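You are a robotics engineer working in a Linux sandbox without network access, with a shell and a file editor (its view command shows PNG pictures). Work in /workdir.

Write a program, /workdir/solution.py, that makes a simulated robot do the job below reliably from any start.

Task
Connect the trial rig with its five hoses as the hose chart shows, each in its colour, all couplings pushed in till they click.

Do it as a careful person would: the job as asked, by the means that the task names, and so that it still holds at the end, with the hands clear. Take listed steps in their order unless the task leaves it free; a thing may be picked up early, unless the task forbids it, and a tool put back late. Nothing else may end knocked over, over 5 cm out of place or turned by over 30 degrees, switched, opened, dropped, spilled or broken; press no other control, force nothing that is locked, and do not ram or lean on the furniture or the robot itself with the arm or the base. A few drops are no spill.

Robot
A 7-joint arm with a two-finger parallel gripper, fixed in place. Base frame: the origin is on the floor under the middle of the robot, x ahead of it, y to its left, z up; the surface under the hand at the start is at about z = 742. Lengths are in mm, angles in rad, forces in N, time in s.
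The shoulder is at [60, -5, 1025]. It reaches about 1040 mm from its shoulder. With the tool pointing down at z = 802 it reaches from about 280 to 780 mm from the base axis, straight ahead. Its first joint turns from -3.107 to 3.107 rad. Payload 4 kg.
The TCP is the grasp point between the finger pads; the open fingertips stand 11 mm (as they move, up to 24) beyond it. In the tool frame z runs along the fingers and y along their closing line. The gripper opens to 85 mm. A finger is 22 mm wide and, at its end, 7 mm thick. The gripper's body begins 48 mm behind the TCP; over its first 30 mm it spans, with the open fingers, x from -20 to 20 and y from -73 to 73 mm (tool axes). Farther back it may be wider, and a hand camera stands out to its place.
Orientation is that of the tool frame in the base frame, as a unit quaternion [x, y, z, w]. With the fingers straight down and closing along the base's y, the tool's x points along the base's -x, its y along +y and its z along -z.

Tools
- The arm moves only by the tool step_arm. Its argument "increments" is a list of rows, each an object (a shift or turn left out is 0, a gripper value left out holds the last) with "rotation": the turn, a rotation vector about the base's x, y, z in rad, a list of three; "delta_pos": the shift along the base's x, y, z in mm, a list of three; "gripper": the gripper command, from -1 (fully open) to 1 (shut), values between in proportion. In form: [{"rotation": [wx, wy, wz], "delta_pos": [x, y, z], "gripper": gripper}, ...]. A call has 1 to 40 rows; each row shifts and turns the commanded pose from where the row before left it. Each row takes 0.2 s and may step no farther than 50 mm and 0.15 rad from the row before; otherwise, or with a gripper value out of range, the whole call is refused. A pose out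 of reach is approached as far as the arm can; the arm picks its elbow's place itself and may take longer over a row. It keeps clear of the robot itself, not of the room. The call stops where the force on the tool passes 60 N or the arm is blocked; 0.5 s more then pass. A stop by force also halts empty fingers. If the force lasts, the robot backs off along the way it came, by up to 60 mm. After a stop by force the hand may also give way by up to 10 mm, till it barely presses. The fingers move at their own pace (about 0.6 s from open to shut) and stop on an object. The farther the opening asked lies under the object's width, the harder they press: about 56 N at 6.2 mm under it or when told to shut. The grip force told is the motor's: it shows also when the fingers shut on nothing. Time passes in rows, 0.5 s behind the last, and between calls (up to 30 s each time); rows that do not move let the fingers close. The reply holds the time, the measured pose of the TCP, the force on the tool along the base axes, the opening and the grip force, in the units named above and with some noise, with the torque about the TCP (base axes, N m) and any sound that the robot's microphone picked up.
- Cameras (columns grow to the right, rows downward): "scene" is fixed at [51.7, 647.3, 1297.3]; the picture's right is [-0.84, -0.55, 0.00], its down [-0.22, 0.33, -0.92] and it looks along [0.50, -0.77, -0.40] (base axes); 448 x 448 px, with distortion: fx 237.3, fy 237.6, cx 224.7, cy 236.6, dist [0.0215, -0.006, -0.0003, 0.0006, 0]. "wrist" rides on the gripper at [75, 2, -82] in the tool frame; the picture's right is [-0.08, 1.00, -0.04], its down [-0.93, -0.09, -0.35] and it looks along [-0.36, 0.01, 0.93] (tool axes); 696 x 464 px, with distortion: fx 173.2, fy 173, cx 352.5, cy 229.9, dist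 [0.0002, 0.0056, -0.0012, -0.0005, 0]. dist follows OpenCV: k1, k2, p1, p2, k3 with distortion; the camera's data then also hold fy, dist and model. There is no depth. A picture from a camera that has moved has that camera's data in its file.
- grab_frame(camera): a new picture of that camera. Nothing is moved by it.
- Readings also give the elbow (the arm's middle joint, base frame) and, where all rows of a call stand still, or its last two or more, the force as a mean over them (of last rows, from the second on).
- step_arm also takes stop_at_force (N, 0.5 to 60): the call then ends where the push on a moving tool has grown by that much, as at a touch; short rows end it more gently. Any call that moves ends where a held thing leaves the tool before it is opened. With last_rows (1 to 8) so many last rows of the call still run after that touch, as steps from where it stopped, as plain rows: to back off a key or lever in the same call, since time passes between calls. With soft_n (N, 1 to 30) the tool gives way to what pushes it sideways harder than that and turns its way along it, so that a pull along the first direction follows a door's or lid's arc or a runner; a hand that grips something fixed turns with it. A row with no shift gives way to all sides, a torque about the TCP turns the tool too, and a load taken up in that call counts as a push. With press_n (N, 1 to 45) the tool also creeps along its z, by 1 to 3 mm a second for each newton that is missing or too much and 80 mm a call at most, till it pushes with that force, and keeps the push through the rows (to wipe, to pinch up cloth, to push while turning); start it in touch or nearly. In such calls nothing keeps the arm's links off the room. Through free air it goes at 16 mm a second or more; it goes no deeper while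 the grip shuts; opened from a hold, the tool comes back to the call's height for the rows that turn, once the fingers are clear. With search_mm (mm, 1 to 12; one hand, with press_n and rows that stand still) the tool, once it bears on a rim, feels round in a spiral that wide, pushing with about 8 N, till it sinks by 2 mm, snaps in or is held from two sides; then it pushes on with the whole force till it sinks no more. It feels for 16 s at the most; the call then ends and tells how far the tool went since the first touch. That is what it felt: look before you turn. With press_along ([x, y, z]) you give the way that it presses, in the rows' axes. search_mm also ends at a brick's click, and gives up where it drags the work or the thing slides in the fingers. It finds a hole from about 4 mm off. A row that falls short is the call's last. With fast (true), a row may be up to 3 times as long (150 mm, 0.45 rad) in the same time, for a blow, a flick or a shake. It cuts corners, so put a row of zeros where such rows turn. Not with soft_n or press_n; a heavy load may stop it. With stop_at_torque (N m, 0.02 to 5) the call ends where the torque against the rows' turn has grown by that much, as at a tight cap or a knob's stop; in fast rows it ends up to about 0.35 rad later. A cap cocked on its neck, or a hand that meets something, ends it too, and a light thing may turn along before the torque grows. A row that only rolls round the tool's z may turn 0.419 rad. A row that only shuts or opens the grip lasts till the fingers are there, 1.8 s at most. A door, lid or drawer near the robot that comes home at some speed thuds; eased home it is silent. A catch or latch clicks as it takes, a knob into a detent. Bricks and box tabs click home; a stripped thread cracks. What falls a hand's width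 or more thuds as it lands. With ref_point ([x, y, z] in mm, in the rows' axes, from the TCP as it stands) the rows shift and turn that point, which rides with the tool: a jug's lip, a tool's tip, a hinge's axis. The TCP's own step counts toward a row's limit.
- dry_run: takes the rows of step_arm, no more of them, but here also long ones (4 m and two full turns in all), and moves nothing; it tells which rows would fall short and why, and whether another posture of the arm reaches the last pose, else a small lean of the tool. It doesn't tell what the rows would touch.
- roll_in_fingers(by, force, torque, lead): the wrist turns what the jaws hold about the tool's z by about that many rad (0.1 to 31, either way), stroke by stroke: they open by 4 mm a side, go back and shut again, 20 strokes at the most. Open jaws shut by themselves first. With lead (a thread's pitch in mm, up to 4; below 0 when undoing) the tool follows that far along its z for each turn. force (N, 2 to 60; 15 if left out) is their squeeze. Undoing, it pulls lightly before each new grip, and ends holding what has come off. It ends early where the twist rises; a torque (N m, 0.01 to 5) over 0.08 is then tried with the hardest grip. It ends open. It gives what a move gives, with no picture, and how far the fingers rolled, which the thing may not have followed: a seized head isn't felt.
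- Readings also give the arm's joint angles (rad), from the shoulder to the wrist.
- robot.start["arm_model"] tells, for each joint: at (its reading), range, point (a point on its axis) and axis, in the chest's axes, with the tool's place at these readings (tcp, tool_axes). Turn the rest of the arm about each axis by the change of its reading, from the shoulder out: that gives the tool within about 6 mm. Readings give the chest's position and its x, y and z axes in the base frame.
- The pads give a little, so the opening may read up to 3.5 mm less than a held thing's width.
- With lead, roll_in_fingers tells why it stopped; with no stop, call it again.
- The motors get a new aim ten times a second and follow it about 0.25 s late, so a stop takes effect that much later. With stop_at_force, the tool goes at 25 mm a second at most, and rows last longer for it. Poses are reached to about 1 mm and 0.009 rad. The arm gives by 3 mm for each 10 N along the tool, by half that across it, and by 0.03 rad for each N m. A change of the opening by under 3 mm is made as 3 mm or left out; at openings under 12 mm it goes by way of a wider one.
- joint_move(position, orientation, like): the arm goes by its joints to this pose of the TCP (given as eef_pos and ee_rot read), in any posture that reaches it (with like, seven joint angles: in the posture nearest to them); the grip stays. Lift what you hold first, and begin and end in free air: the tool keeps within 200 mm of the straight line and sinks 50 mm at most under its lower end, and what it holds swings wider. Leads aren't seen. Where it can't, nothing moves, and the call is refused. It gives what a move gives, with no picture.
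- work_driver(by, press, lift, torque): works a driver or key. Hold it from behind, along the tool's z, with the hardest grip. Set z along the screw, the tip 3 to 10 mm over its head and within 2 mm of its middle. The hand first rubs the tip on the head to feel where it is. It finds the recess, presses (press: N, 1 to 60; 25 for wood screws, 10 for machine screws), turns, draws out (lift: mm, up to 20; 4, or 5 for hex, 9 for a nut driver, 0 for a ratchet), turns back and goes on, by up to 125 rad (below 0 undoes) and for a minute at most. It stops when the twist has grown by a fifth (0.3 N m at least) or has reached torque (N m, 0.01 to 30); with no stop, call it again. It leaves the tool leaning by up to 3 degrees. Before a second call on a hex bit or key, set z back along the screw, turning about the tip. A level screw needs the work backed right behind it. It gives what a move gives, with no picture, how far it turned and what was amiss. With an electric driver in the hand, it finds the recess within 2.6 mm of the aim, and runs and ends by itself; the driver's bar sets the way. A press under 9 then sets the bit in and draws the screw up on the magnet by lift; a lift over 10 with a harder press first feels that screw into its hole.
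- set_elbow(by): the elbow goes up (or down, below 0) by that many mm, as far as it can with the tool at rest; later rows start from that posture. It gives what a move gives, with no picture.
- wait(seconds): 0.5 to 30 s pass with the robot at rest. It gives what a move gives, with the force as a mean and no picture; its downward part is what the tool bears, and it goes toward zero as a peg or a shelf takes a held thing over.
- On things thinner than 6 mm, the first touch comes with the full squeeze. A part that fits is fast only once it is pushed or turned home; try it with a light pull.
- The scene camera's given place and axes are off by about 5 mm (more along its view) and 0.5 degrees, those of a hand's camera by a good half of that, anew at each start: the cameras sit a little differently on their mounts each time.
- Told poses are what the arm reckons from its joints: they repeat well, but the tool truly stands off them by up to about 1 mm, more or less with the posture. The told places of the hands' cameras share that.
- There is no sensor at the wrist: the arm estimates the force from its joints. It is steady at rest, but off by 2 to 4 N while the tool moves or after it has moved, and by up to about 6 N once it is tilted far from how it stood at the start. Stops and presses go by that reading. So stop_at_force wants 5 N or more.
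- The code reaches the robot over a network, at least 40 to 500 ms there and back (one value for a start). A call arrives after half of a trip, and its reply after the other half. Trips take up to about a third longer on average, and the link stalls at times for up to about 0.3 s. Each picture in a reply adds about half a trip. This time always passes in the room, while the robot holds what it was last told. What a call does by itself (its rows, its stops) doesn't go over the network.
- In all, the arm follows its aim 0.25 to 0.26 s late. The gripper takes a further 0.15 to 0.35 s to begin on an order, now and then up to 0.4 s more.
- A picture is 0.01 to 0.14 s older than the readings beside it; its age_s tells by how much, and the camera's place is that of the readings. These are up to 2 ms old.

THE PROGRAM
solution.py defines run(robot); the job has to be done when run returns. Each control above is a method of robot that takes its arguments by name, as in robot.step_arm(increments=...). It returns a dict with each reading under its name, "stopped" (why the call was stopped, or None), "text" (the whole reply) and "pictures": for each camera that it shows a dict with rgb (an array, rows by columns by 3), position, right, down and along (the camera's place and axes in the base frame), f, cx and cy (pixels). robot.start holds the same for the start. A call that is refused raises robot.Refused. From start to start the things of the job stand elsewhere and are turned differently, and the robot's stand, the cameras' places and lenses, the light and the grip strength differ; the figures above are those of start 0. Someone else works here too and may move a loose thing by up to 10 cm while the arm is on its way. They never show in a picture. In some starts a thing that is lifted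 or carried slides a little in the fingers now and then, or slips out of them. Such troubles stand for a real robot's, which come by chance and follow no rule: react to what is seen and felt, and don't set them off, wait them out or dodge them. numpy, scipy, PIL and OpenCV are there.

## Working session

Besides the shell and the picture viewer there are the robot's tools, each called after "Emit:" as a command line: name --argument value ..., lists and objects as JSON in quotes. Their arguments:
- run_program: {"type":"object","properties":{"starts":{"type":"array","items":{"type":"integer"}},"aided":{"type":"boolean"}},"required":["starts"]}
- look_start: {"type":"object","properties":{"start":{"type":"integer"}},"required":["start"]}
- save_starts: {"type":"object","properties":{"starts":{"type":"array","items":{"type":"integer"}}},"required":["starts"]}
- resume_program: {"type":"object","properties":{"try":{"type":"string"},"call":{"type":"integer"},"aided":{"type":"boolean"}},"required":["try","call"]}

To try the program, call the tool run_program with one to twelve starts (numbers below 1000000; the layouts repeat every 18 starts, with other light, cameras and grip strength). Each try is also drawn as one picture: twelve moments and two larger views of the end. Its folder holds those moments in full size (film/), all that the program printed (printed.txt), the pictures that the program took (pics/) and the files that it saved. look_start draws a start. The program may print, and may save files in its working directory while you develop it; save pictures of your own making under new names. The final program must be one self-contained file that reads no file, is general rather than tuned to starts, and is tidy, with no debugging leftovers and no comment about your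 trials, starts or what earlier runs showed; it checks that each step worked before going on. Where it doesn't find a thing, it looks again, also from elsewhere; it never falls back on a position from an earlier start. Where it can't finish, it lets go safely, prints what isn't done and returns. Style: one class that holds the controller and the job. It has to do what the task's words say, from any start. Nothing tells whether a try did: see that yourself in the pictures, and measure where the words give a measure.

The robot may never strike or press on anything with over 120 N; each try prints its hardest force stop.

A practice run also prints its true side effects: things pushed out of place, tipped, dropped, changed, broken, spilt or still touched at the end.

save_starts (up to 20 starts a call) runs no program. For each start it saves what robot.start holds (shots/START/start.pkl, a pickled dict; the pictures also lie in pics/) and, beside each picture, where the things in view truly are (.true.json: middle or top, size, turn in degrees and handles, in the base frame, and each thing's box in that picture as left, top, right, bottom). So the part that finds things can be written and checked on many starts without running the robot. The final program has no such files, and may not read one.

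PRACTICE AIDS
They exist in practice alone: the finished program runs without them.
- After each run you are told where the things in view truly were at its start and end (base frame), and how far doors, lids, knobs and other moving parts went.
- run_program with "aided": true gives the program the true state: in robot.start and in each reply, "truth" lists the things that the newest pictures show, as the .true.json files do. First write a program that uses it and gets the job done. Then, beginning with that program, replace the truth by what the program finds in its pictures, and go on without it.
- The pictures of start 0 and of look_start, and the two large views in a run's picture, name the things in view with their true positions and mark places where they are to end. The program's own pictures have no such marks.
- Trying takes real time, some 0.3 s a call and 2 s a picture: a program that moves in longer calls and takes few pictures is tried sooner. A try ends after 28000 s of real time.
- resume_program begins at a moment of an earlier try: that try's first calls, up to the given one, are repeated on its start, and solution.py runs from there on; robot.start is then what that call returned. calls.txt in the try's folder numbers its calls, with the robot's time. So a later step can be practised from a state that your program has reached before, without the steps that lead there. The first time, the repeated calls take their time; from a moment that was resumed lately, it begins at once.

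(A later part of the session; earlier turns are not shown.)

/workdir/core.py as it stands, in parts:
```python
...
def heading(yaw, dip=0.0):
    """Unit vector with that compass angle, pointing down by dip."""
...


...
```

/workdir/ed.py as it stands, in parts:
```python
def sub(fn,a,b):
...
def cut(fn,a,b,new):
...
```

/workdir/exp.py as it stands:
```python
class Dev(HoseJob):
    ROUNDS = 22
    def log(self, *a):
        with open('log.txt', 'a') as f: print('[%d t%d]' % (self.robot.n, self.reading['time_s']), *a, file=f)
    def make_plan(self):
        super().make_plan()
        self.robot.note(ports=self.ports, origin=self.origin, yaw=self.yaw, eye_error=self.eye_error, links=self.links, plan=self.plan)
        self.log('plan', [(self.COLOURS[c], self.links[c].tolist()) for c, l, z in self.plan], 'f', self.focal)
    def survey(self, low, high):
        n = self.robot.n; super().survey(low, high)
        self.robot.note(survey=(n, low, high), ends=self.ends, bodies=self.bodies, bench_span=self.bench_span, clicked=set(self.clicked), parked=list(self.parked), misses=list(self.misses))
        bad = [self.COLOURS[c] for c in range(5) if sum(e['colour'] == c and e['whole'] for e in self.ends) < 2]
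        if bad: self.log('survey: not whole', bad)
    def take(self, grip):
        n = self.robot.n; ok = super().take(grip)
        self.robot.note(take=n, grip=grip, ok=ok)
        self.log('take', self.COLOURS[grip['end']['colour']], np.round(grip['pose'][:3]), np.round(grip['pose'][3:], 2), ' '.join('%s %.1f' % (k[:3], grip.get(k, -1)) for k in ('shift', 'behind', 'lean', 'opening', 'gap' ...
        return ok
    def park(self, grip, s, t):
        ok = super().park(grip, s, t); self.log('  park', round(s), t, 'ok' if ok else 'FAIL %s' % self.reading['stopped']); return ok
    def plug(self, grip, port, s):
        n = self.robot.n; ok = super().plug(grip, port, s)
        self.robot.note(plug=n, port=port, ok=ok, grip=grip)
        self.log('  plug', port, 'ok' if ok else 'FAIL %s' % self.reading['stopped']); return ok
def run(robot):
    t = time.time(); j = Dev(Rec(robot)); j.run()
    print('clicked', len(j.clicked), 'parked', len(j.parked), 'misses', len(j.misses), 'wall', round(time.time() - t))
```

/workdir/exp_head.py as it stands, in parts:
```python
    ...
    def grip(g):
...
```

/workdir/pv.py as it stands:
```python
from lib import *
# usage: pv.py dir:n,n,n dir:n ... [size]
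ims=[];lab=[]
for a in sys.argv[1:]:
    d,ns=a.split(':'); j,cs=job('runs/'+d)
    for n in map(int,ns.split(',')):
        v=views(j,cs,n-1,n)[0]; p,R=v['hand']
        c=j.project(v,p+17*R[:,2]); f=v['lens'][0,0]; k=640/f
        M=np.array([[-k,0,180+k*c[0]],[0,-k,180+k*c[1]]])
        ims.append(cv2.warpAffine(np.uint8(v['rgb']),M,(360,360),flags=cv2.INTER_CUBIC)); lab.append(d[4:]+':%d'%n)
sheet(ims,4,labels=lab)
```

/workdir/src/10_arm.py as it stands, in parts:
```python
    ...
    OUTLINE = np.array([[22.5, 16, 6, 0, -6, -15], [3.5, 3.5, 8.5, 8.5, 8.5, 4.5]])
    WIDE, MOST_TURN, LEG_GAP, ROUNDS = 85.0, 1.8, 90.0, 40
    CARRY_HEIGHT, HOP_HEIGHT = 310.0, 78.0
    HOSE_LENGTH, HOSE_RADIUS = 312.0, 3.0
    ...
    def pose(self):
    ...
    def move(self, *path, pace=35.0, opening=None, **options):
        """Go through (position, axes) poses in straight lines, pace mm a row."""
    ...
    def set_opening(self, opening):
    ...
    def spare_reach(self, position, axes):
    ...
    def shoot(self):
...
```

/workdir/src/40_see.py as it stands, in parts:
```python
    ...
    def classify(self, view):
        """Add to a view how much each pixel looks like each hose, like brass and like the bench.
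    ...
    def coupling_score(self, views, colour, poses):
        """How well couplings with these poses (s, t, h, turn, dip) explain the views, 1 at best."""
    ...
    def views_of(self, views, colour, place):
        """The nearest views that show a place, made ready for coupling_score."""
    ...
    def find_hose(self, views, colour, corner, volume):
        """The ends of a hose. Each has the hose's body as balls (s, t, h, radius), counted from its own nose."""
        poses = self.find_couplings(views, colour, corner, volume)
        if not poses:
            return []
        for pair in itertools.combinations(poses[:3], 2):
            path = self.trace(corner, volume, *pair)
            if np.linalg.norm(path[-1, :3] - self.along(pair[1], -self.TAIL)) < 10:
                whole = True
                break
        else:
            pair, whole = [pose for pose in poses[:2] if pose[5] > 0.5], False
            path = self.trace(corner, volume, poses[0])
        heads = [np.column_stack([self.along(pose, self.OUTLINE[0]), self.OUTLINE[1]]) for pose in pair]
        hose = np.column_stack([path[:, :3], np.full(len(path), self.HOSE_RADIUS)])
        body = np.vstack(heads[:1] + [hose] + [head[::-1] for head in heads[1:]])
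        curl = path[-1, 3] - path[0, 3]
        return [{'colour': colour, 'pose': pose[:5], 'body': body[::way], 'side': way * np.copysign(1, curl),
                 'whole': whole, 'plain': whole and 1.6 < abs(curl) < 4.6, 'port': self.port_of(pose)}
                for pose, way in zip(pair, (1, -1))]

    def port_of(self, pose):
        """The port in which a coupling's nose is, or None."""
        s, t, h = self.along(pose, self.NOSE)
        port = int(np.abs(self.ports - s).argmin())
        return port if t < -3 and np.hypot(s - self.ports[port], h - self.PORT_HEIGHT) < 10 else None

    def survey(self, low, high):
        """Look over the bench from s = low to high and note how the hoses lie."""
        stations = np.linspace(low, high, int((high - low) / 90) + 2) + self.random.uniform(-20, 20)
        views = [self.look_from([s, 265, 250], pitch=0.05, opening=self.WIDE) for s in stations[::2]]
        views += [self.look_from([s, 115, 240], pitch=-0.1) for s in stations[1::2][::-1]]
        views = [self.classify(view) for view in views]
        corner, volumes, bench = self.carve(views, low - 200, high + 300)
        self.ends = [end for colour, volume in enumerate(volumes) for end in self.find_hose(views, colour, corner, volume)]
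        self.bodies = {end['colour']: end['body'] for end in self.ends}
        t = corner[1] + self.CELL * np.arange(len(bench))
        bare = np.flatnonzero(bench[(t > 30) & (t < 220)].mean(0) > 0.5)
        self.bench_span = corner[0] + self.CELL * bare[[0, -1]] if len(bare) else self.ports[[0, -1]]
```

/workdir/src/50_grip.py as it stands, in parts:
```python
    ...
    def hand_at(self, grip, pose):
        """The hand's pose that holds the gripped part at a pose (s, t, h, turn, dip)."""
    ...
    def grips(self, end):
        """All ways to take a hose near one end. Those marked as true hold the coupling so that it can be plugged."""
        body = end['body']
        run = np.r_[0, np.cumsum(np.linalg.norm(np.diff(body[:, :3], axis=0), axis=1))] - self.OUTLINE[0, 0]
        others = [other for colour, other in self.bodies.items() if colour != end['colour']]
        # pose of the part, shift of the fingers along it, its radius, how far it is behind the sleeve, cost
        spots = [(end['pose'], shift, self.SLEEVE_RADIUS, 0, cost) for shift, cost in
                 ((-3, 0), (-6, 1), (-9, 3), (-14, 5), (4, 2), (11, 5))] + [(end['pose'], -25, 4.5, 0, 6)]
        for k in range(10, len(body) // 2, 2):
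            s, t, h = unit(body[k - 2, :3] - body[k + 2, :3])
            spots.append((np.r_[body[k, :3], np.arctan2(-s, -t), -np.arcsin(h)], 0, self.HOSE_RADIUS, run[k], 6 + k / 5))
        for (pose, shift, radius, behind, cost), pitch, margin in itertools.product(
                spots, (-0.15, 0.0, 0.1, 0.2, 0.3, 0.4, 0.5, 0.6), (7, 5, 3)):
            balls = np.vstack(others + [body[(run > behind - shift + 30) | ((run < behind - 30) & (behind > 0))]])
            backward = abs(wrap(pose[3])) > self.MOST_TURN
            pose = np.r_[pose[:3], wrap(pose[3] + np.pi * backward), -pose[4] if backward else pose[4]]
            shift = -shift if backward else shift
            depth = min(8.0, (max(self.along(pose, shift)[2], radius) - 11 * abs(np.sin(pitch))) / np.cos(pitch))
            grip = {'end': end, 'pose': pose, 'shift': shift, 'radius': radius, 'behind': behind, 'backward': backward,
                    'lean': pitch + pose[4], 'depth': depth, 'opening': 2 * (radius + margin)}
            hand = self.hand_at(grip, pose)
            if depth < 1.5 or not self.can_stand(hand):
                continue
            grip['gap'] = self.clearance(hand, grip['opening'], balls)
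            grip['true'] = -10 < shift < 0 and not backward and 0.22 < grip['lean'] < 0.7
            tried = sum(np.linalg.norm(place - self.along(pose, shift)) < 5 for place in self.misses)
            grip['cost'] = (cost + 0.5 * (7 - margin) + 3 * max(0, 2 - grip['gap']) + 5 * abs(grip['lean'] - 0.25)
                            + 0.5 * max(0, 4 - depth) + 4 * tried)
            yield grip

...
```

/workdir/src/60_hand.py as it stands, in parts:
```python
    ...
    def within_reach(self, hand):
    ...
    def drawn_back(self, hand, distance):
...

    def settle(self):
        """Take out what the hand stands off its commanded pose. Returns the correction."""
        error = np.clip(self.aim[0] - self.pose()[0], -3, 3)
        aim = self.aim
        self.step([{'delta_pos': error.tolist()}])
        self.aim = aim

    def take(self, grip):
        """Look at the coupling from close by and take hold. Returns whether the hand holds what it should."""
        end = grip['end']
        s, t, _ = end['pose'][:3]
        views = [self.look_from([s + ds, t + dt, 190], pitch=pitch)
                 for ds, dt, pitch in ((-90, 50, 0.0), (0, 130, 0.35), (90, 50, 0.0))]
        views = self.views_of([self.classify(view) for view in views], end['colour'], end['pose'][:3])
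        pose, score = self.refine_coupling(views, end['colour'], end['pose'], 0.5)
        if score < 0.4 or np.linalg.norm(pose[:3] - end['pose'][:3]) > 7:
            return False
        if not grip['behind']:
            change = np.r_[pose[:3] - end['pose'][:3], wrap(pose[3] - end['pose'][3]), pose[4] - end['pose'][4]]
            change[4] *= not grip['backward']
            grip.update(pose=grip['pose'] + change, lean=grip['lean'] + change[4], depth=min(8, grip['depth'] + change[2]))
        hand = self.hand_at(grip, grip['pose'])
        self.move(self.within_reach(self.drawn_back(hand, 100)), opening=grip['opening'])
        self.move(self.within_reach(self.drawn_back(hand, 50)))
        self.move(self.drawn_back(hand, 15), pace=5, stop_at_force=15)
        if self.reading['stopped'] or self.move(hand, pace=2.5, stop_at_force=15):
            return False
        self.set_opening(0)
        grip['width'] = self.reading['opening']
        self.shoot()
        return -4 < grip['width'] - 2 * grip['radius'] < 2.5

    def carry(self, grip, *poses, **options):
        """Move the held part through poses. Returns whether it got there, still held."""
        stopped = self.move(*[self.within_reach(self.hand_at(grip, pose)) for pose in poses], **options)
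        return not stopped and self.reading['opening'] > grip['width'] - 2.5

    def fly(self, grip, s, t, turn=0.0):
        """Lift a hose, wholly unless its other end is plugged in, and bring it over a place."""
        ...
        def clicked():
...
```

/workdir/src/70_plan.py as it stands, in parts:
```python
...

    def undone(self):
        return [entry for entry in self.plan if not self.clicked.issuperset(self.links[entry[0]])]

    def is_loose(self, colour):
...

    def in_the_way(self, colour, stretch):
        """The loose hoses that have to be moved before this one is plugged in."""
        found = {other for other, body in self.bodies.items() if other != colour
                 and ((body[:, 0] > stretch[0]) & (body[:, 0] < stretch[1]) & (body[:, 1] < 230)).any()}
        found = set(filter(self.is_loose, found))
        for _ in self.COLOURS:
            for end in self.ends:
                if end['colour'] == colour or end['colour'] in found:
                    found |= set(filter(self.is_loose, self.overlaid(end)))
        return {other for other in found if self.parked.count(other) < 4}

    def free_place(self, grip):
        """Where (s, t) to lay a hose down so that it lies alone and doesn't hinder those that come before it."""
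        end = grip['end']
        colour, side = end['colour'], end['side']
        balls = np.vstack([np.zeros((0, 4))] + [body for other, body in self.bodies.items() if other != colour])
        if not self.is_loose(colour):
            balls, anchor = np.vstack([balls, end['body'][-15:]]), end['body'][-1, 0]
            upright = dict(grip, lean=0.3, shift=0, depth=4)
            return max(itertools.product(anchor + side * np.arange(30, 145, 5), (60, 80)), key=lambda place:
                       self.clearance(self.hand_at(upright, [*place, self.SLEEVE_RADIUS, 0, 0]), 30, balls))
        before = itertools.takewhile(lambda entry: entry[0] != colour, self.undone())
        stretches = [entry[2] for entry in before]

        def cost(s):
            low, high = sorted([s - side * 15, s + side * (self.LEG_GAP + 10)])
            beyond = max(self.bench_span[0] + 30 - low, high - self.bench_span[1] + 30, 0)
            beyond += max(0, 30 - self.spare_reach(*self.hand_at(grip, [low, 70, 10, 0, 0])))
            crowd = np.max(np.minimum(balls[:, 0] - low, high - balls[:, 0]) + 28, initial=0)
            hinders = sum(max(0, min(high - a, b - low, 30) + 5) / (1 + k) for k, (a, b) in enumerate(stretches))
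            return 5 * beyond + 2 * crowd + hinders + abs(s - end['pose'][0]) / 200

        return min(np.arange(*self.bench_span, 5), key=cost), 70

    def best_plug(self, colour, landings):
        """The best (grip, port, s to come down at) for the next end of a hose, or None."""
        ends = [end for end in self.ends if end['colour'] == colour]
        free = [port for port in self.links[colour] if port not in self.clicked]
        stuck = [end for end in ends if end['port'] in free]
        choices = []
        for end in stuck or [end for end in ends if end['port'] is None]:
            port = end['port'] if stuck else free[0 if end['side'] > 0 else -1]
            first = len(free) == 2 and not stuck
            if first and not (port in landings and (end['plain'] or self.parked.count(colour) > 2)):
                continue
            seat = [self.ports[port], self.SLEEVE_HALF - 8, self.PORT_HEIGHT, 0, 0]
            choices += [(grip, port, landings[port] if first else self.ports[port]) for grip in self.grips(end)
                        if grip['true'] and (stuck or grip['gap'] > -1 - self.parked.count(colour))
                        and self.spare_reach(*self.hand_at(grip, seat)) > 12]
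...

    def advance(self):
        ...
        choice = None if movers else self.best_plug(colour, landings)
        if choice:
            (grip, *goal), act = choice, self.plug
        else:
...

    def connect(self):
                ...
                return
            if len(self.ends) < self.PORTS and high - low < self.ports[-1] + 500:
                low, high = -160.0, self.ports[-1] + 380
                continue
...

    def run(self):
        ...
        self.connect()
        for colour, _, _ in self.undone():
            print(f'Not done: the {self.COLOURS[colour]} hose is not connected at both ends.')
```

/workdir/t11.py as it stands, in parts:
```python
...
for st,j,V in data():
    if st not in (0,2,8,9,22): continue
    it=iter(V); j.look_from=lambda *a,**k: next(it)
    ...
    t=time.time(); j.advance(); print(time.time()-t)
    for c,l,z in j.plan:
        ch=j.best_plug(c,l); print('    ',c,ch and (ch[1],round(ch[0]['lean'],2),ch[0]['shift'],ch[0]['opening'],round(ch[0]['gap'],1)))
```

View /workdir/v/a.png

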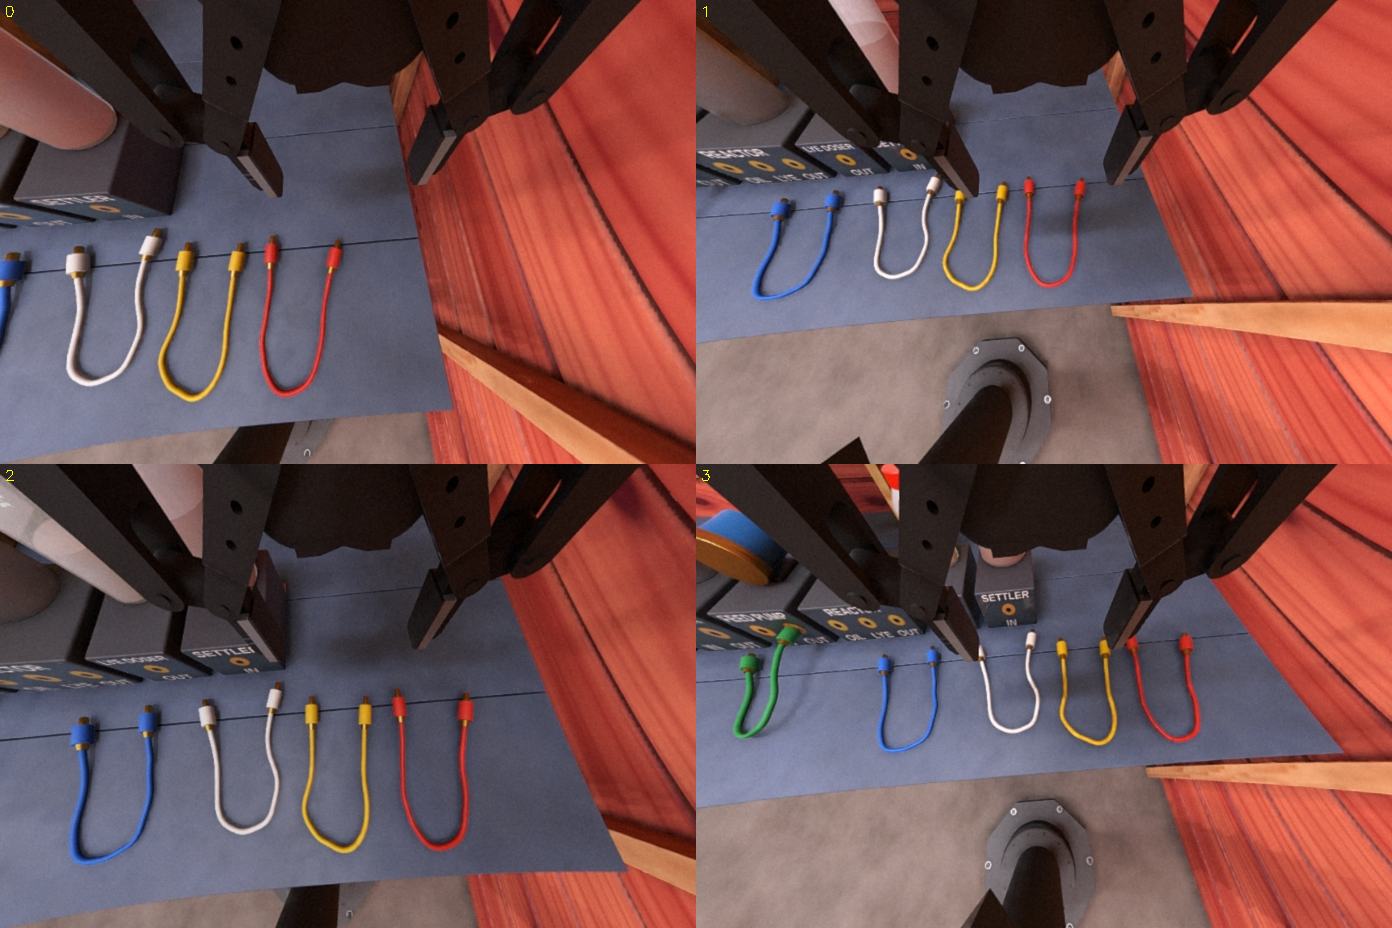

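```bash
cd /workdir
python3 - <<'EOF'
from ed import *
cut('40_see.py','        self.ends = [end for colour, volume',None,'''        s, t = (corner[k] + self.CELL * np.arange(bench.shape[1 - k]) for k in (0, 1))
        self.bench_span = np.sort(np.r_[s[bench[(t > 30) & (t < 220)].mean(0) > 0.5], self.ports])[[0, -1]]
        volumes[..., (s < self.bench_span[0]) | (s > self.bench_span[1])] = 0
        self.ends = [end for colour, volume in enumerate(volumes) for end in self.find_hose(views, colour, corner, volume)]
        self.bodies = {end['colour']: end['body'] for end in self.ends}

''')
sub('40_see.py',"'pose': pose[:5], 'body'","'pose': self.rested(pose), 'body'")
sub('40_see.py','''    def port_of(''','''    def rested(self, pose):
        """A coupling's pose, put flat on the bench if it is seen nearly so."""
        s, t, h, turn, dip = pose[:5]
        if h < self.SLEEVE_RADIUS + self.SLEEVE_HALF * abs(dip) + 3.5 and abs(dip) < 0.25:
            dip -= np.clip(dip, -0.06, 0.035)
            h = self.SLEEVE_RADIUS + self.SLEEVE_HALF * abs(dip)
        return np.array([s, t, h, turn, dip])

    def port_of(''')
sub('50_grip.py',"(4, 2), (11, 5))] + [(end['pose'], -25, 4.5, 0, 6)]","(4, 2), (11, 5), (15, 8))] + [(end['pose'], -25, 4.5, 0, 7)]")
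sub('50_grip.py',"run[k], 6 + k / 5)","run[k], 3 + run[k] / 3)")
sub('50_grip.py',"(7, 5, 3)","(7, 4, 2)")
sub('50_grip.py',"range(10, len(body) // 2, 2)","range(9, len(body) // 2, 2)")
cut('60_hand.py','    def settle(','    def carry(','''    def settle(self):
        """Take out what the hand stands off its commanded pose."""
        self.step([{'delta_pos': np.clip(self.aim[0] - self.pose()[0], -4, 4).tolist()}])

    def still_there(self, end):
        view = self.classify(self.shoot())
        nudges = np.array(list(itertools.product((-2, 0, 2), (-2, 0, 2), [0], [0], [0])))
        views = self.views_of([view], end['colour'], end['pose'][:3])
        return not views or self.coupling_score(views, end['colour'], end['pose'] + nudges).max() > 0.25

    def take(self, grip):
        """Take hold, unless the coupling has moved. Returns whether the hand holds what it should."""
        hand = self.hand_at(grip, grip['pose'])
        self.move(self.within_reach(self.drawn_back(hand, 110)), opening=self.WIDE)
        if not self.still_there(grip['end']):
            return False
        self.move(self.within_reach(self.drawn_back(hand, 60)), opening=grip['opening'], pace=10)
        if self.move(self.drawn_back(hand, 16), pace=5, stop_at_force=15):
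            return False
        self.settle()
        if self.move(self.drawn_back(self.aim, -16), pace=2.5, stop_at_force=15):
            return False
        self.set_opening(0)
        position, axes = self.pose()
        grip['width'] = self.reading['opening']
        grip['depth'] += (position - hand[0]) @ axes[:, 2]
        self.shoot()
        return -4 < grip['width'] - 2 * grip['radius'] < 2.5

''')
cut('60_hand.py','    def plug(',None,'''    def plug(self, grip, port):
        """Bring the held coupling to its port, so that a free end lands near the rig beside it, and push it in."""
        mouth, end = self.ports[port], grip['end']
        before = [mouth, self.NOSE + 8, self.PORT_HEIGHT, 0, 0]
        if end['port'] is not None:
            return self.push_home(port)
        if self.is_loose(end['colour']):
            s = mouth - 20 * end['side']
            landed = self.fly(grip, s, 55) and self.carry(grip, [s, 15, 280, 0, 0], [s, 15, 220, 0, 0],
                                                          [s, 55, 130, 0, 0], [s, 50, self.HOP_HEIGHT, 0, 0], pace=12)
        else:
            landed = self.fly(grip, mouth, 50)
        if not (landed and self.carry(grip, before, pace=5, stop_at_force=15)):
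            return False
        for search in (5, 9):
            self.settle()
            self.shoot()
            self.step([{}] * 2, press_n=9, search_mm=search, press_along=heading(self.yaw).tolist())
            went = (self.pose()[0] - self.hand_at(grip, before)[0]) @ heading(self.yaw)
            if self.heard_click() or went > 11.5:
                return self.push_home(port)
            if not self.carry(grip, before, pace=5):
                break
        return False

    def heard_click(self):
        return 'snap' in str(self.reading.get('heard'))

    def push_home(self, port):
        """Push the coupling on, giving way to the sides, till it clicks. Returns whether it did."""
        way = heading(self.yaw)
        for _ in range(24):
            force = np.array(self.reading['wrist_force'])
            if self.heard_click() or -force @ way > self.HARDEST_PUSH:
                break
            aside = force - (force @ way) * way
            if self.step([{'delta_pos': (1.5 * way + np.clip(0.12 * aside, -1, 1)).tolist()}] * 2):
                break
        if self.heard_click():
            self.clicked.add(port)
        self.shoot()
        self.move(self.pose(), pace=8)
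        return port in self.clicked

''')
sub('10_arm.py','    CARRY_HEIGHT,','    HARDEST_PUSH = 50.0\n    CARRY_HEIGHT,')
sub('10_arm.py','85.0, 1.8, 90.0, 40','85.0, 1.8, 62.0, 40')
cut('70_plan.py','    def make_plan(','    def undone(','''    def make_plan(self):
        """Order the hoses so that each one's free end comes to lie clear of the couplings plugged in before.

        The plan lists each colour with the ports that may be plugged first. It is built from the last hose backward.
        """
        left, self.plan = list(range(len(self.COLOURS))), []
        while left:
            rooms = {}
            for colour in left:
                taken = self.ports[[port for other in left if other != colour for port in self.links[other]]]
                rests = self.ports[self.links[colour]] + [self.LEG_GAP, -self.LEG_GAP]
                rooms[colour] = np.min(np.abs(rests[:, None] - taken), 1, initial=45)
            colour = max(left, key=lambda colour: (rooms[colour].max(), self.links[colour][1]))
            self.plan.insert(0, (colour, self.links[colour][rooms[colour] == rooms[colour].max()]))
            left.remove(colour)

''')
cut('70_plan.py','    def in_the_way(','        for _ in self.COLOURS:','''    def in_the_way(self, colour):
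        """The loose hoses that have to be moved before this one is plugged in."""
        low, high = self.ports[self.links[colour]]
        found = set()
        for other, body in self.bodies.items():
            s, t, _, radius = body.T
            inside = np.minimum(s - low, high - s) + np.where(radius > self.HOSE_RADIUS, 25, 0)
            if other != colour and self.is_loose(other) and ((inside > 0) & (t < 230)).any():
                found.add(other)
''')
sub('70_plan.py','anchor + side * np.arange(30, 145, 5)','anchor - side * np.arange(30, 145, 5)')
sub('70_plan.py','stretches = [entry[2] for entry in before]','stretches = [self.ports[self.links[other]] + [-25, 25] for other, _ in before]')
sub('70_plan.py','sorted([s - side * 15, s + side * (self.LEG_GAP + 10)])','sorted([s - side * 20, s + side * 110])')
cut('70_plan.py','    def best_plug(','        if choice:','''    def best_plug(self, colour, first_ports):
        """The best grip and the port for the next end of a hose, or None."""
        ends = [end for end in self.ends if end['colour'] == colour]
        free = [port for port in self.links[colour] if port not in self.clicked]
        stuck = [end for end in ends if end['port'] in free]
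        choices = []
        for end in stuck or [end for end in ends if end['port'] is None]:
            port = end['port'] if stuck else free[0 if end['side'] > 0 else -1]
            if self.is_loose(colour) and not (port in first_ports and (end['plain'] or self.parked.count(colour) > 2)):
                continue
            seat = [self.ports[port], self.SLEEVE_HALF - 20, self.PORT_HEIGHT, 0, 0]
            choices += [(grip, port) for grip in self.grips(end)
                        if grip['true'] and (stuck or grip['gap'] > -1 - self.parked.count(colour))
                        and self.spare_reach(*self.hand_at(grip, seat)) > 12]
        return min(choices, key=lambda choice: choice[0]['cost'], default=None)

    def advance(self):
        """Do the one next thing: lay a hose out of the way, or plug an end in."""
        colour, first_ports = self.undone()[0]
        movers = self.in_the_way(colour)
        choice = None if movers else self.best_plug(colour, first_ports)
''')
sub('70_plan.py','for colour, _, _ in self.undone():','for colour, _ in self.undone():')
sub('70_plan.py','self.ports[-1] + 500','self.ports[-1] + 480')
sub('70_plan.py','self.ports[-1] + 380','self.ports[-1] + 330')
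s=open('exp.py').read()
s=s.replace('for c, l, z in','for c, l in').replace('def plug(self, grip, port, s)','def plug(self, grip, port)').replace('plug(grip, port, s)','plug(grip, port)').replace('ROUNDS = 22','ROUNDS = 20')
s=s.replace('''def run(robot):''','''    def push_home(self, port):
        self.peak = 0; return super().push_home(port)
    peak = 0
    def step(self, rows, **kw):
        r = super().step(rows, **kw); self.peak = max(self.peak, np.linalg.norm(self.reading['wrist_force']))
        if 'search_mm' in kw: self.log('    search', self.reading.get('the tool went since the first touch'), (r or '')[18:50])
        elif r: self.log('    STOP', r[:90])
        if self.reading.get('heard') not in (None, 'snap'): self.log('    HEARD', self.reading['heard'])
        return r
def run(robot):''').replace("self.log('  plug', port,","self.log('  plug', port, 'peak %d' % self.peak,")
open('exp.py','w').write(s)
EOF
python3 build.py rec.py exp.py; sed -i 's/j.plug=lambda g,p,s: print(.  plug.,p,s)/j.plug=lambda g,p: print("  plug",p)/; s/for c,l,z in/for c,l in/; s/(0,2,8,9,22)/(0,9)/' t11.py; python3 t11.py 2>&1 | sed 's/np.float64//g; s/np.int64//g' | cut -c1-250
```

```text
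[(3, array([1, 4])), (1, array([2])), (0, array([0])), (2, array([6, 8])), (4, array([9]))]
0 9.841519355773926 [-260. 1052.] [(0, 94, -1, {}), (0, -23, 1, {}), (1, 276, -1, {}), (1, 177, 1, {}), (2, 347, -1, {}), (2, 292, 1, {}), (3, 418, 1, {}), (3, 501, -1, {}), (4, 584, 1, {}), (4, 677, -1, {})]
  take 1 {'pose': array([177.14, 128.75,   8.18,   0.07,   0.01]), 'shift': (-3.0), 'radius': (8.1), 'behind': (0.0), 'backward': (0.0), 'lean': (0.21), 'depth': (6.13), 'opening': (30.2), 'gap': (20.0), 'true': (0.0), 'cost': (0.22)}
  park 735.0 70
0.49959349632263184
     3 ((1), (0.3), -3, 30.2, (15.2))
     1 ((2), (0.31), -3, 30.2, (20.0))
     0 ((0), (0.5), -3, 30.2, (17.9))
     2 ((8), (0.3), -3, 30.2, (19.6))
     4 ((9), (0.3), -3, 30.2, (19.6))
9 9.115209102630615 [-260. 1056.] [(0, 58, -1, {}), (0, 31, 1, {}), (1, 225, -1, {}), (1, 170, 1, {}), (2, 289, 1, {}), (2, 373, -1, {}), (3, 467, 1, {}), (3, 444, -1, {3: (19.138461538461538)}), (4, 545, 1, {}), (4, 600, -1, {})]
  take 1 {'pose': array([225.01, 132.61,   8.1 ,  -0.42,   0.  ]), 'shift': (-3.0), 'radius': (8.1), 'behind': (0.0), 'backward': (0.0), 'lean': (0.2), 'depth': (6.03), 'opening': (30.2), 'gap': (20.0), 'true': (0.0), 'cost': (0.25)}
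  park 760.0 70
0.5123717784881592
     3 None
     1 ((2), (0.3), -3, 30.2, (16.3))
     0 ((0), (0.6), -9, 20.2, (1.6))
     2 ((6), (0.3), -3, 30.2, (19.9))
     4 ((9), (0.3), -3, 30.2, (19.4))
```

Emit:
run_program --starts '[0,2,9,8,4,13]' --aided true

```text
start 0: the program ran to its end; ended at 1862 s after 1030 calls; force stops 0; side effects: none; picture: runs/011_start0/film.png
truly, at the start (base frame, mm): yellow hose middle [729.0, 117.0, 746.0]; yellow coupling middle [836.0, 87.0, 751.0], turned -125.0 degrees; yellow coupling middle [750.0, 5.0, 751.0], turned -151.0 degrees; green hose middle [551.0, 29.0, 746.0]; green coupling middle [651.0, -14.0, 751.0], turned -129.0 degrees; green coupling middle [570.0, -76.0, 751.0], turned -150.0 degrees; red hose middle [520.0, -142.0, 746.0]; red coupling middle [622.0, -145.0, 751.0], turned -109.0 degrees; red coupling middle [602.0, -202.0, 751.0], turned -109.0 degrees; blue hose middle [420.0, -209.0, 746.0]; blue coupling middle [526.0, -229.0, 751.0], turned -119.0 degrees; blue coupling middle [475.0, -296.0, 751.0], turned -123.0 degrees; white hose middle [317.0, -339.0, 746.0]; white coupling middle [420.0, -356.0, 751.0], turned -117.0 degrees; white coupling middle [367.0, -437.0, 751.0], turned -146.0 degrees
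truly, at the end (base frame, mm): yellow hose middle [192.0, -438.0, 746.0]; yellow coupling middle [295.0, -461.0, 751.0], turned -119.0 degrees; green hose middle [667.0, -38.0, 769.0]; green coupling middle [792.0, -34.0, 781.0], turned -131.0 degrees; green coupling middle [672.0, -163.0, 781.0], turned -135.0 degrees; blue hose middle [626.0, -84.0, 773.0]; blue coupling middle [756.0, -72.0, 781.0], turned -132.0 degrees; blue coupling middle [620.0, -213.0, 782.0], turned -135.0 degrees; white hose middle [317.0, -339.0, 746.0]; white coupling middle [420.0, -356.0, 751.0], turned -117.0 degrees; white coupling middle [367.0, -437.0, 751.0], turned -146.0 degrees
Not done: the blue hose is not connected at both ends.
Not done: the yellow hose is not connected at both ends.
Not done: the red hose is not connected at both ends.
Not done: the white hose is not connected at both ends.
clicked 3 parked 2 misses 0 wall 1519

start 2: the program ran to its end; ended at 1563 s after 919 calls; force stops 0; side effects: none; picture: runs/011_start2/film.png
truly, at the start (base frame, mm): yellow hose middle [366.0, 317.0, 733.0]; yellow coupling middle [456.0, 358.0, 744.0], turned -83.0 degrees; yellow coupling middle [466.0, 281.0, 744.0], turned -104.0 degrees; green hose middle [399.0, 171.0, 741.0]; green coupling middle [500.0, 177.0, 744.0], turned -105.0 degrees; green coupling middle [484.0, 114.0, 744.0], turned -107.0 degrees; red hose middle [502.0, 157.0, 739.0]; red coupling middle [601.0, 137.0, 744.0], turned -119.0 degrees; red coupling middle [573.0, 84.0, 744.0], turned -119.0 degrees; blue hose middle [477.0, -94.0, 745.0]; blue coupling middle [572.0, -95.0, 744.0], turned -113.0 degrees; blue coupling middle [567.0, -115.0, 744.0], turned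 -77.0 degrees; white hose middle [422.0, -148.0, 743.0]; white coupling middle [519.0, -167.0, 745.0], turned -117.0 degrees; white coupling middle [495.0, -214.0, 744.0], turned -103.0 degrees
truly, at the end (base frame, mm): yellow hose middle [562.0, 383.0, 752.0]; yellow coupling middle [666.0, 396.0, 774.0], turned -96.0 degrees; yellow coupling middle [636.0, 308.0, 744.0], turned -125.0 degrees; green hose middle [560.0, 161.0, 765.0]; green coupling middle [655.0, 250.0, 774.0], turned -95.0 degrees; green coupling middle [633.0, 53.0, 774.0], turned -96.0 degrees; red hose middle [421.0, -418.0, 739.0]; blue hose middle [564.0, 221.0, 758.0]; blue coupling middle [660.0, 301.0, 774.0], turned -94.0 degrees; blue coupling middle [641.0, 127.0, 774.0], turned -98.0 degrees; white hose middle [479.0, -40.0, 740.0]
Not done: the yellow hose is not connected at both ends.
Not done: the red hose is not connected at both ends.
Not done: the white hose is not connected at both ends.
clicked 4 parked 6 misses 1 wall 1469

start 9: the program ran to its end; ended at 1089 s after 674 calls; force stops 0; side effects: none; picture: runs/011_start9/film.png
truly, at the start (base frame, mm): yellow hose middle [349.0, 542.0, 743.0]; yellow coupling middle [446.0, 546.0, 748.0], turned -102.0 degrees; yellow coupling middle [442.0, 519.0, 748.0], turned -91.0 degrees; green hose middle [320.0, 408.0, 743.0]; green coupling middle [421.0, 404.0, 748.0], turned -110.0 degrees; green coupling middle [401.0, 347.0, 748.0], turned -110.0 degrees; red hose middle [298.0, 234.0, 743.0]; red coupling middle [393.0, 283.0, 748.0], turned -80.0 degrees; red coupling middle [396.0, 199.0, 748.0], turned -90.0 degrees; blue hose middle [307.0, 93.0, 749.0]; blue coupling middle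 [392.0, 129.0, 750.0], turned 125.0 degrees; blue coupling middle [398.0, 104.0, 748.0], turned 83.0 degrees; white hose middle [382.0, -10.0, 743.0]; white coupling middle [472.0, 33.0, 748.0], turned -83.0 degrees; white coupling middle [484.0, -22.0, 748.0], turned -80.0 degrees
truly, at the end (base frame, mm): yellow hose middle [398.0, 541.0, 773.0]; yellow coupling middle [503.0, 583.0, 778.0], turned -86.0 degrees; yellow coupling middle [469.0, 472.0, 764.0], turned -103.0 degrees; green hose middle [431.0, 397.0, 774.0]; green coupling middle [510.0, 489.0, 778.0], turned -85.0 degrees; green coupling middle [525.0, 313.0, 778.0], turned -87.0 degrees; red hose middle [400.0, -126.0, 743.0]; red coupling middle [498.0, -92.0, 748.0], turned -88.0 degrees; red coupling middle [495.0, -171.0, 748.0], turned -99.0 degrees; blue hose middle [437.0, 333.0, 777.0]; blue coupling middle [529.0, 241.0, 778.0], turned 93.0 degrees; blue coupling middle [515.0, 437.0, 778.0], turned 96.0 degrees; white hose middle [382.0, -10.0, 743.0]; white coupling middle [472.0, 33.0, 748.0], turned -83.0 degrees; white coupling middle [484.0, -22.0, 748.0], turned -80.0 degrees
Not done: the yellow hose is not connected at both ends.
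Not done: the red hose is not connected at both ends.
Not done: the white hose is not connected at both ends.
clicked 5 parked 5 misses 9 wall 1058

start 8: the program ran to its end; ended at 1491 s after 933 calls; force stops 0; side effects: none; picture: runs/011_start8/film.png
truly, at the start (base frame, mm): yellow hose middle [366.0, 406.0, 751.0]; yellow coupling middle [453.0, 452.0, 755.0], turned -80.0 degrees; yellow coupling middle [467.0, 408.0, 755.0], turned -72.0 degrees; green hose middle [328.0, 301.0, 756.0]; green coupling middle [419.0, 308.0, 756.0], turned 105.0 degrees; green coupling middle [418.0, 275.0, 757.0], turned 63.0 degrees; red hose middle [414.0, 139.0, 751.0]; red coupling middle [496.0, 200.0, 755.0], turned -71.0 degrees; red coupling middle [516.0, 143.0, 755.0], turned -71.0 degrees; blue hose middle [437.0, -58.0, 753.0]; blue coupling middle [490.0, 26.0, 755.0], turned -50.0 degrees; blue coupling middle [529.0, -13.0, 755.0], turned -48.0 degrees; white hose middle [467.0, -89.0, 753.0]; white coupling middle [566.0, -87.0, 756.0], turned -105.0 degrees; white coupling middle [558.0, -121.0, 755.0], turned -92.0 degrees
truly, at the end (base frame, mm): yellow hose middle [364.0, 512.0, 751.0]; yellow coupling middle [467.0, 547.0, 755.0], turned -88.0 degrees; yellow coupling middle [453.0, 451.0, 755.0], turned -107.0 degrees; green hose middle [440.0, 321.0, 778.0]; green coupling middle [532.0, 290.0, 756.0], turned 90.0 degrees; green coupling middle [541.0, 357.0, 787.0], turned 96.0 degrees; red hose middle [436.0, -210.0, 751.0]; red coupling middle [535.0, -175.0, 755.0], turned -87.0 degrees; red coupling middle [531.0, -256.0, 755.0], turned -99.0 degrees; blue hose middle [459.0, 312.0, 771.0]; blue coupling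 middle [538.0, 410.0, 786.0], turned -83.0 degrees; blue coupling middle [554.0, 233.0, 786.0], turned -86.0 degrees; white hose middle [478.0, -59.0, 751.0]; white coupling middle [573.0, -81.0, 755.0], turned -122.0 degrees; white coupling middle [560.0, -115.0, 755.0], turned -107.0 degrees
Not done: the green hose is not connected at both ends.
Not done: the yellow hose is not connected at both ends.
Not done: the red hose is not connected at both ends.
Not done: the white hose is not connected at both ends.
clicked 2 parked 4 misses 0 wall 1263

start 4: the program ran to its end; ended at 1515 s after 961 calls; force stops 0; side effects: none; picture: runs/011_start4/film.png
truly, at the start (base frame, mm): yellow hose middle [528.0, 464.0, 736.0]; yellow coupling middle [631.0, 428.0, 740.0], turned -128.0 degrees; yellow coupling middle [552.0, 356.0, 740.0], turned -151.0 degrees; green hose middle [568.0, 225.0, 736.0]; green coupling middle [645.0, 306.0, 740.0], turned -66.0 degrees; green coupling middle [671.0, 209.0, 740.0], turned -66.0 degrees; red hose middle [539.0, 96.0, 736.0]; red coupling middle [637.0, 125.0, 740.0], turned -91.0 degrees; red coupling middle [635.0, 65.0, 740.0], turned -91.0 degrees; blue hose middle [505.0, -11.0, 736.0]; blue coupling middle [598.0, 29.0, 740.0], turned -84.0 degrees; blue coupling middle [604.0, -31.0, 740.0], turned -84.0 degrees; white hose middle [597.0, -44.0, 739.0]; white coupling middle [649.0, -129.0, 740.0], turned -168.0 degrees; white coupling middle [598.0, -144.0, 740.0], turned -161.0 degrees
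truly, at the end (base frame, mm): yellow hose middle [503.0, -275.0, 736.0]; yellow coupling middle [594.0, -220.0, 740.0], turned -76.0 degrees; yellow coupling middle [605.0, -304.0, 740.0], turned -90.0 degrees; green hose middle [597.0, 202.0, 763.0]; green coupling middle [687.0, 295.0, 771.0], turned -91.0 degrees; green coupling middle [679.0, 100.0, 771.0], turned -94.0 degrees; red hose middle [515.0, -10.0, 736.0]; red coupling middle [605.0, 46.0, 740.0], turned -75.0 degrees; red coupling middle [616.0, -40.0, 740.0], turned -90.0 degrees; blue hose middle [596.0, 263.0, 759.0]; blue coupling middle [688.0, 348.0, 771.0], turned -91.0 degrees; blue coupling middle [682.0, 171.0, 771.0], turned -93.0 degrees; white hose middle [500.0, -430.0, 736.0]
Not done: the yellow hose is not connected at both ends.
Not done: the red hose is not connected at both ends.
Not done: the white hose is not connected at both ends.
clicked 4 parked 4 misses 0 wall 1328

start 13: the program ran to its end; ended at 930 s after 605 calls; force stops 1, the hardest at 60 N; side effects: none; picture: runs/011_start13/film.png
truly, at the start (base frame, mm): yellow hose middle [452.0, 502.0, 753.0]; yellow coupling middle [554.0, 499.0, 757.0], turned -119.0 degrees; yellow coupling middle [528.0, 431.0, 757.0], turned -109.0 degrees; green hose middle [431.0, 321.0, 753.0]; green coupling middle [532.0, 327.0, 757.0], turned -104.0 degrees; green coupling middle [517.0, 268.0, 757.0], turned -104.0 degrees; red hose middle [351.0, 132.0, 753.0]; red coupling middle [410.0, 229.0, 757.0], turned -51.0 degrees; red coupling middle [463.0, 111.0, 757.0], turned -82.0 degrees; blue hose middle [399.0, 10.0, 756.0]; blue coupling middle [484.0, 59.0, 757.0], turned -77.0 degrees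; blue coupling middle [497.0, 1.0, 757.0], turned -77.0 degrees; white hose middle [318.0, 11.0, 753.0]; white coupling middle [414.0, 43.0, 757.0], turned -89.0 degrees; white coupling middle [415.0, -17.0, 757.0], turned -89.0 degrees
truly, at the end (base frame, mm): yellow hose middle [419.0, 505.0, 753.0]; yellow coupling middle [516.0, 533.0, 757.0], turned -97.0 degrees; yellow coupling middle [515.0, 468.0, 757.0], turned -90.0 degrees; green hose middle [431.0, 321.0, 753.0]; green coupling middle [532.0, 327.0, 757.0], turned -104.0 degrees; green coupling middle [517.0, 268.0, 757.0], turned -104.0 degrees; red hose middle [386.0, -153.0, 753.0]; red coupling middle [479.0, -103.0, 757.0], turned -78.0 degrees; red coupling middle [486.0, -183.0, 757.0], turned -90.0 degrees; blue hose middle [399.0, 11.0, 756.0]; blue coupling middle [485.0, 62.0, 757.0], turned -76.0 degrees; blue coupling middle [497.0, 1.0, 757.0], turned -76.0 degrees; white hose middle [318.0, 11.0, 753.0]; white coupling middle [414.0, 43.0, 757.0], turned -90.0 degrees; white coupling middle [415.0, -16.0, 757.0], turned -89.0 degrees
Not done: the green hose is not connected at both ends.
Not done: the red hose is not connected at both ends.
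Not done: the yellow hose is not connected at both ends.
Not done: the blue hose is not connected at both ends.
Not done: the white hose is not connected at both ends.
clicked 0 parked 2 misses 9 wall 794
```

```bash
cd /workdir; f(){ sed -e 's/ shi -3.0//; s/ beh 0.0//; s/ ope 30.2//; s/it sank and bears again, or is h/sank/; s/  */ /g' runs/011_start$1/log.txt | cut -c1-130 | sed -n "$2p"; echo; }; f 0 6,22; f 8 10,22; f 4 10,28; f 13 2,12; f 9 16,34; f 2 28,34
```

```text
[135 t294] take green [276. 145. 8.] [-0.3 0. ] lea 0.3 gap 19.4 wid 16.3 F55 ok
[142 t330] search [3.7, -3.4, 1.2] 
[151 t341] plug 4 peak 35 ok
[187 t406] take green [193. 29. 8.] [0.24 0. ] lea 0.3 gap 13.8 wid 16.3 F55 ok
[193 t438] search [2.1, -3.9, 0.0] 
[205 t455] STOP stopped in row 2: the arm was blocked; the commanded pose is now the measured one
[207 t456] plug 1 peak 39 FAIL None
[243 t519] take green [94. 15. 41.] [ 0.03 -0.05] lea 0.3 gap 18.5 wid 16.3 F55 ok
[256 t538] STOP stopped in row 2: the arm was blocked; the commanded pose is now the measured one
[258 t539] plug 1 peak 39 FAIL None
[294 t604] take green [94. 14. 40.] [-0. -0.05] lea 0.3 gap 19.2 wid 16.3 F55 ok
[303 t616] plug 1 peak 28 ok
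[339 t681] take blue [418. 72. 8.] [0.26 0. ] lea 0.3 gap 19.6 wid 16.3 F55 ok
[346 t715] search [2.7, -2.1, -0.2] sank
[360 t734] STOP stopped in row 2: the arm was blocked; the commanded pose is now the measured one
[362 t736] plug 2 peak 37 FAIL None
[398 t797] take blue [146. 16. 40.] [-0. -0.01] lea 0.3 gap 16.0 wid 16.3 F55 ok

[195 t367] take blue [289. 90. 8.] [-0.32 0. ] lea 0.3 gap 19.9 wid 16.8 F70 ok
[202 t394] search [3.4, 0.0, -0.2] sank
[211 t403] plug 4 peak 23 ok
[243 t456] take blue [202. 28. 8.] [0.16 0. ] lea 0.3 gap 12.6 wid 16.8 F70 ok
[249 t481] search [4.0, 0.6, 0.2] sank
[258 t490] plug 1 peak 24 ok
[290 t544] take green [344. 78. 8.] [0.12 0. ] lea 0.3 gap 19.9 wid 16.8 F70 ok
[297 t577] search [4.8, -0.2, 2.5] sank
[310 t592] STOP stopped in row 2: the arm was blocked; the commanded pose is now the measured one
[312 t593] plug 2 peak 37 FAIL None
[344 t645] take green [147. 18. 41.] [ 0.05 -0.03] lea 0.3 gap 16.8 wid 16.8 F70 ok
[357 t661] STOP stopped in row 2: the arm was blocked; the commanded pose is now the measured one
[359 t662] plug 2 peak 39 FAIL None

[191 t366] STOP stopped in row 2: the arm was blocked; the commanded pose is now the measured one
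[193 t367] plug 1 peak 42 FAIL None
[227 t420] take blue [93. 18. 40.] [-0.01 0. ] lea 0.3 gap 17.1 wid 16.3 F44 ok
[240 t435] STOP stopped in row 2: the arm was blocked; the commanded pose is now the measured one
[242 t436] plug 1 peak 45 FAIL None
[276 t491] take blue [92. 17. 40.] [0.04 0.08] lea 0.3 gap 18.5 wid 17.0 F45 ok
[289 t506] STOP stopped in row 2: the arm was blocked; the commanded pose is now the measured one
[291 t507] plug 1 peak 42 FAIL None
[325 t563] take blue [94. 17. 41.] [ 0.04 -0.01] lea 0.3 gap 17.2 wid 17.0 F44 ok
[338 t578] STOP stopped in row 2: the arm was blocked; the commanded pose is now the measured one
[340 t579] plug 1 peak 42 FAIL None
[374 t632] take blue [94. 17. 41.] [-0.05 -0.03] lea 0.3 gap 16.4 wid 17.0 F44 ok
[387 t647] STOP stopped in row 2: the arm was blocked; the commanded pose is now the measured one
[389 t648] plug 1 peak 43 FAIL None
[423 t701] take blue [92. 17. 40.] [-0.03 -0. ] lea 0.3 gap 16.8 wid 16.3 F44 ok
[435 t714] STOP stopped in row 2: the arm was blocked; the commanded pose is now the measured one
[437 t716] plug 1 peak 43 FAIL None
[471 t768] take blue [92. 17. 41.] [0. 0.03] lea 0.2 gap 17.9 wid 16.6 F44 ok
[484 t783] STOP stopped in row 2: the arm was blocked; the commanded pose is now the measured one

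[55 t89] take yellow [75. 54. 8.] [-0.31 -0.01] lea 0.3 gap 19.9 wid 16.3 F74 ok
[59 t102] park 40 70 ok
[87 t146] take red [398. 106. 8.] [ 0.18 -0.01] lea 0.3 gap 19.3 wid 16.3 F73 ok
[91 t162] park 690 70 ok
[121 t208] take green [238. 58. 8.] [-0.18 0. ] lea 0.3 gap 19.3 wid 0.0 F58 FAIL None
[143 t233] survey: not whole ['yellow']
[171 t269] survey: not whole ['yellow', 'white']
[179 t292] take green [179. 46. 8.] [-0.21 0. ] lea 0.3 gap 15.9 wid 0.0 F53 FAIL None
[201 t318] survey: not whole ['yellow']
[229 t355] survey: not whole ['yellow', 'red', 'blue', 'white']
[235 t378] STOP stopped in row 5: the force on the tool changed by as much as was asked; the commanded pos

[258 t441] search [4.2, 0.6, 0.3] sank
[266 t448] plug 2 peak 18 ok
[296 t493] take blue [218. 27. 8.] [-0.19 0. ] lea 0.3 gap 4.2 wid 16.1 F74 ok
[302 t522] search [5.2, 0.1, 0.2] sank
[304 t523] plug 5 peak 1 ok
[334 t569] take yellow [31. 72. 8.] [-0.31 0. ] shi -9.0 lea 0.6 ope 20.2 gap 2.1 wid 16.4 F74 ok
[341 t602] search [5.5, 1.4, 1.0] 
[345 t605] plug 0 peak 13 ok
[377 t652] take yellow [80. 25. 8.] [-0.25 -0.03] shi -25.0 lea 0.4 ope 17.0 gap 2.0 wid 5.2 F72 ok
[381 t662] park 54 80 ok
[411 t706] take yellow [85. 86. 6.] [-0.31 -0.01] shi 0.0 beh 63.2 lea 0.3 ope 20.0 gap 1.9 wid 4.4 F74 ok
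[415 t716] park 56 80 ok
[445 t760] take yellow [86. 93. 14.] [-0.47 -0.07] shi 0.0 beh 48.6 lea 0.2 ope 20.0 gap 5.3 wid 3.9 F74 ok
[449 t770] park 50 80 ok
[473 t803] take yellow [ 84. 103. 51.] [-0.35 -0.2 ] shi 0.0 beh 62.0 lea 0.2 ope 20.0 gap 4.6 wid -1.0 F0 FAIL None
[497 t838] take yellow [91. 93. 55.] [-0.36 0.01] shi 0.0 beh 50.0 lea 0.2 ope 20.0 gap 2.0 wid -1.0 F0 FAIL None
[521 t874] take yellow [ 81. 112. 48.] [-0.42 -0.35] shi 0.0 beh 74.0 lea 0.2 ope 20.0 gap 12.5 wid -1.0 F0 FAIL None
[545 t909] take yellow [ 84. 103. 49.] [-0.43 -0.27] shi 0.0 beh 62.5 lea 0.2 ope 20.0 gap 3.3 wid -1.0 F0 FAIL None
[569 t943] take yellow [89. 91. 54.] [-0.26 -0.02] shi 0.0 beh 50.0 lea 0.3 ope 20.0 gap 1.0 wid -1.0 F0 FAIL None

[446 t795] take blue [146. 33. 10.] [0.25 0.12] lea 0.3 gap 18.5 wid 15.9 F52 ok
[452 t824] search [1.3, -0.8, 0.0] 
[462 t833] plug 1 peak 35 ok
[496 t887] take white [411. 85. 8.] [-0.25 0. ] shi -14.0 lea 0.3 ope 24.2 gap 2.5 wid 15.9 F53 ok
[500 t900] park 487 70 ok
[534 t955] take green [676. 71. 8.] [-0.05 0. ] lea 0.3 gap 20.0 wid 15.9 F52 ok
[541 t993] search [1.4, -2.1, 2.5] 
```

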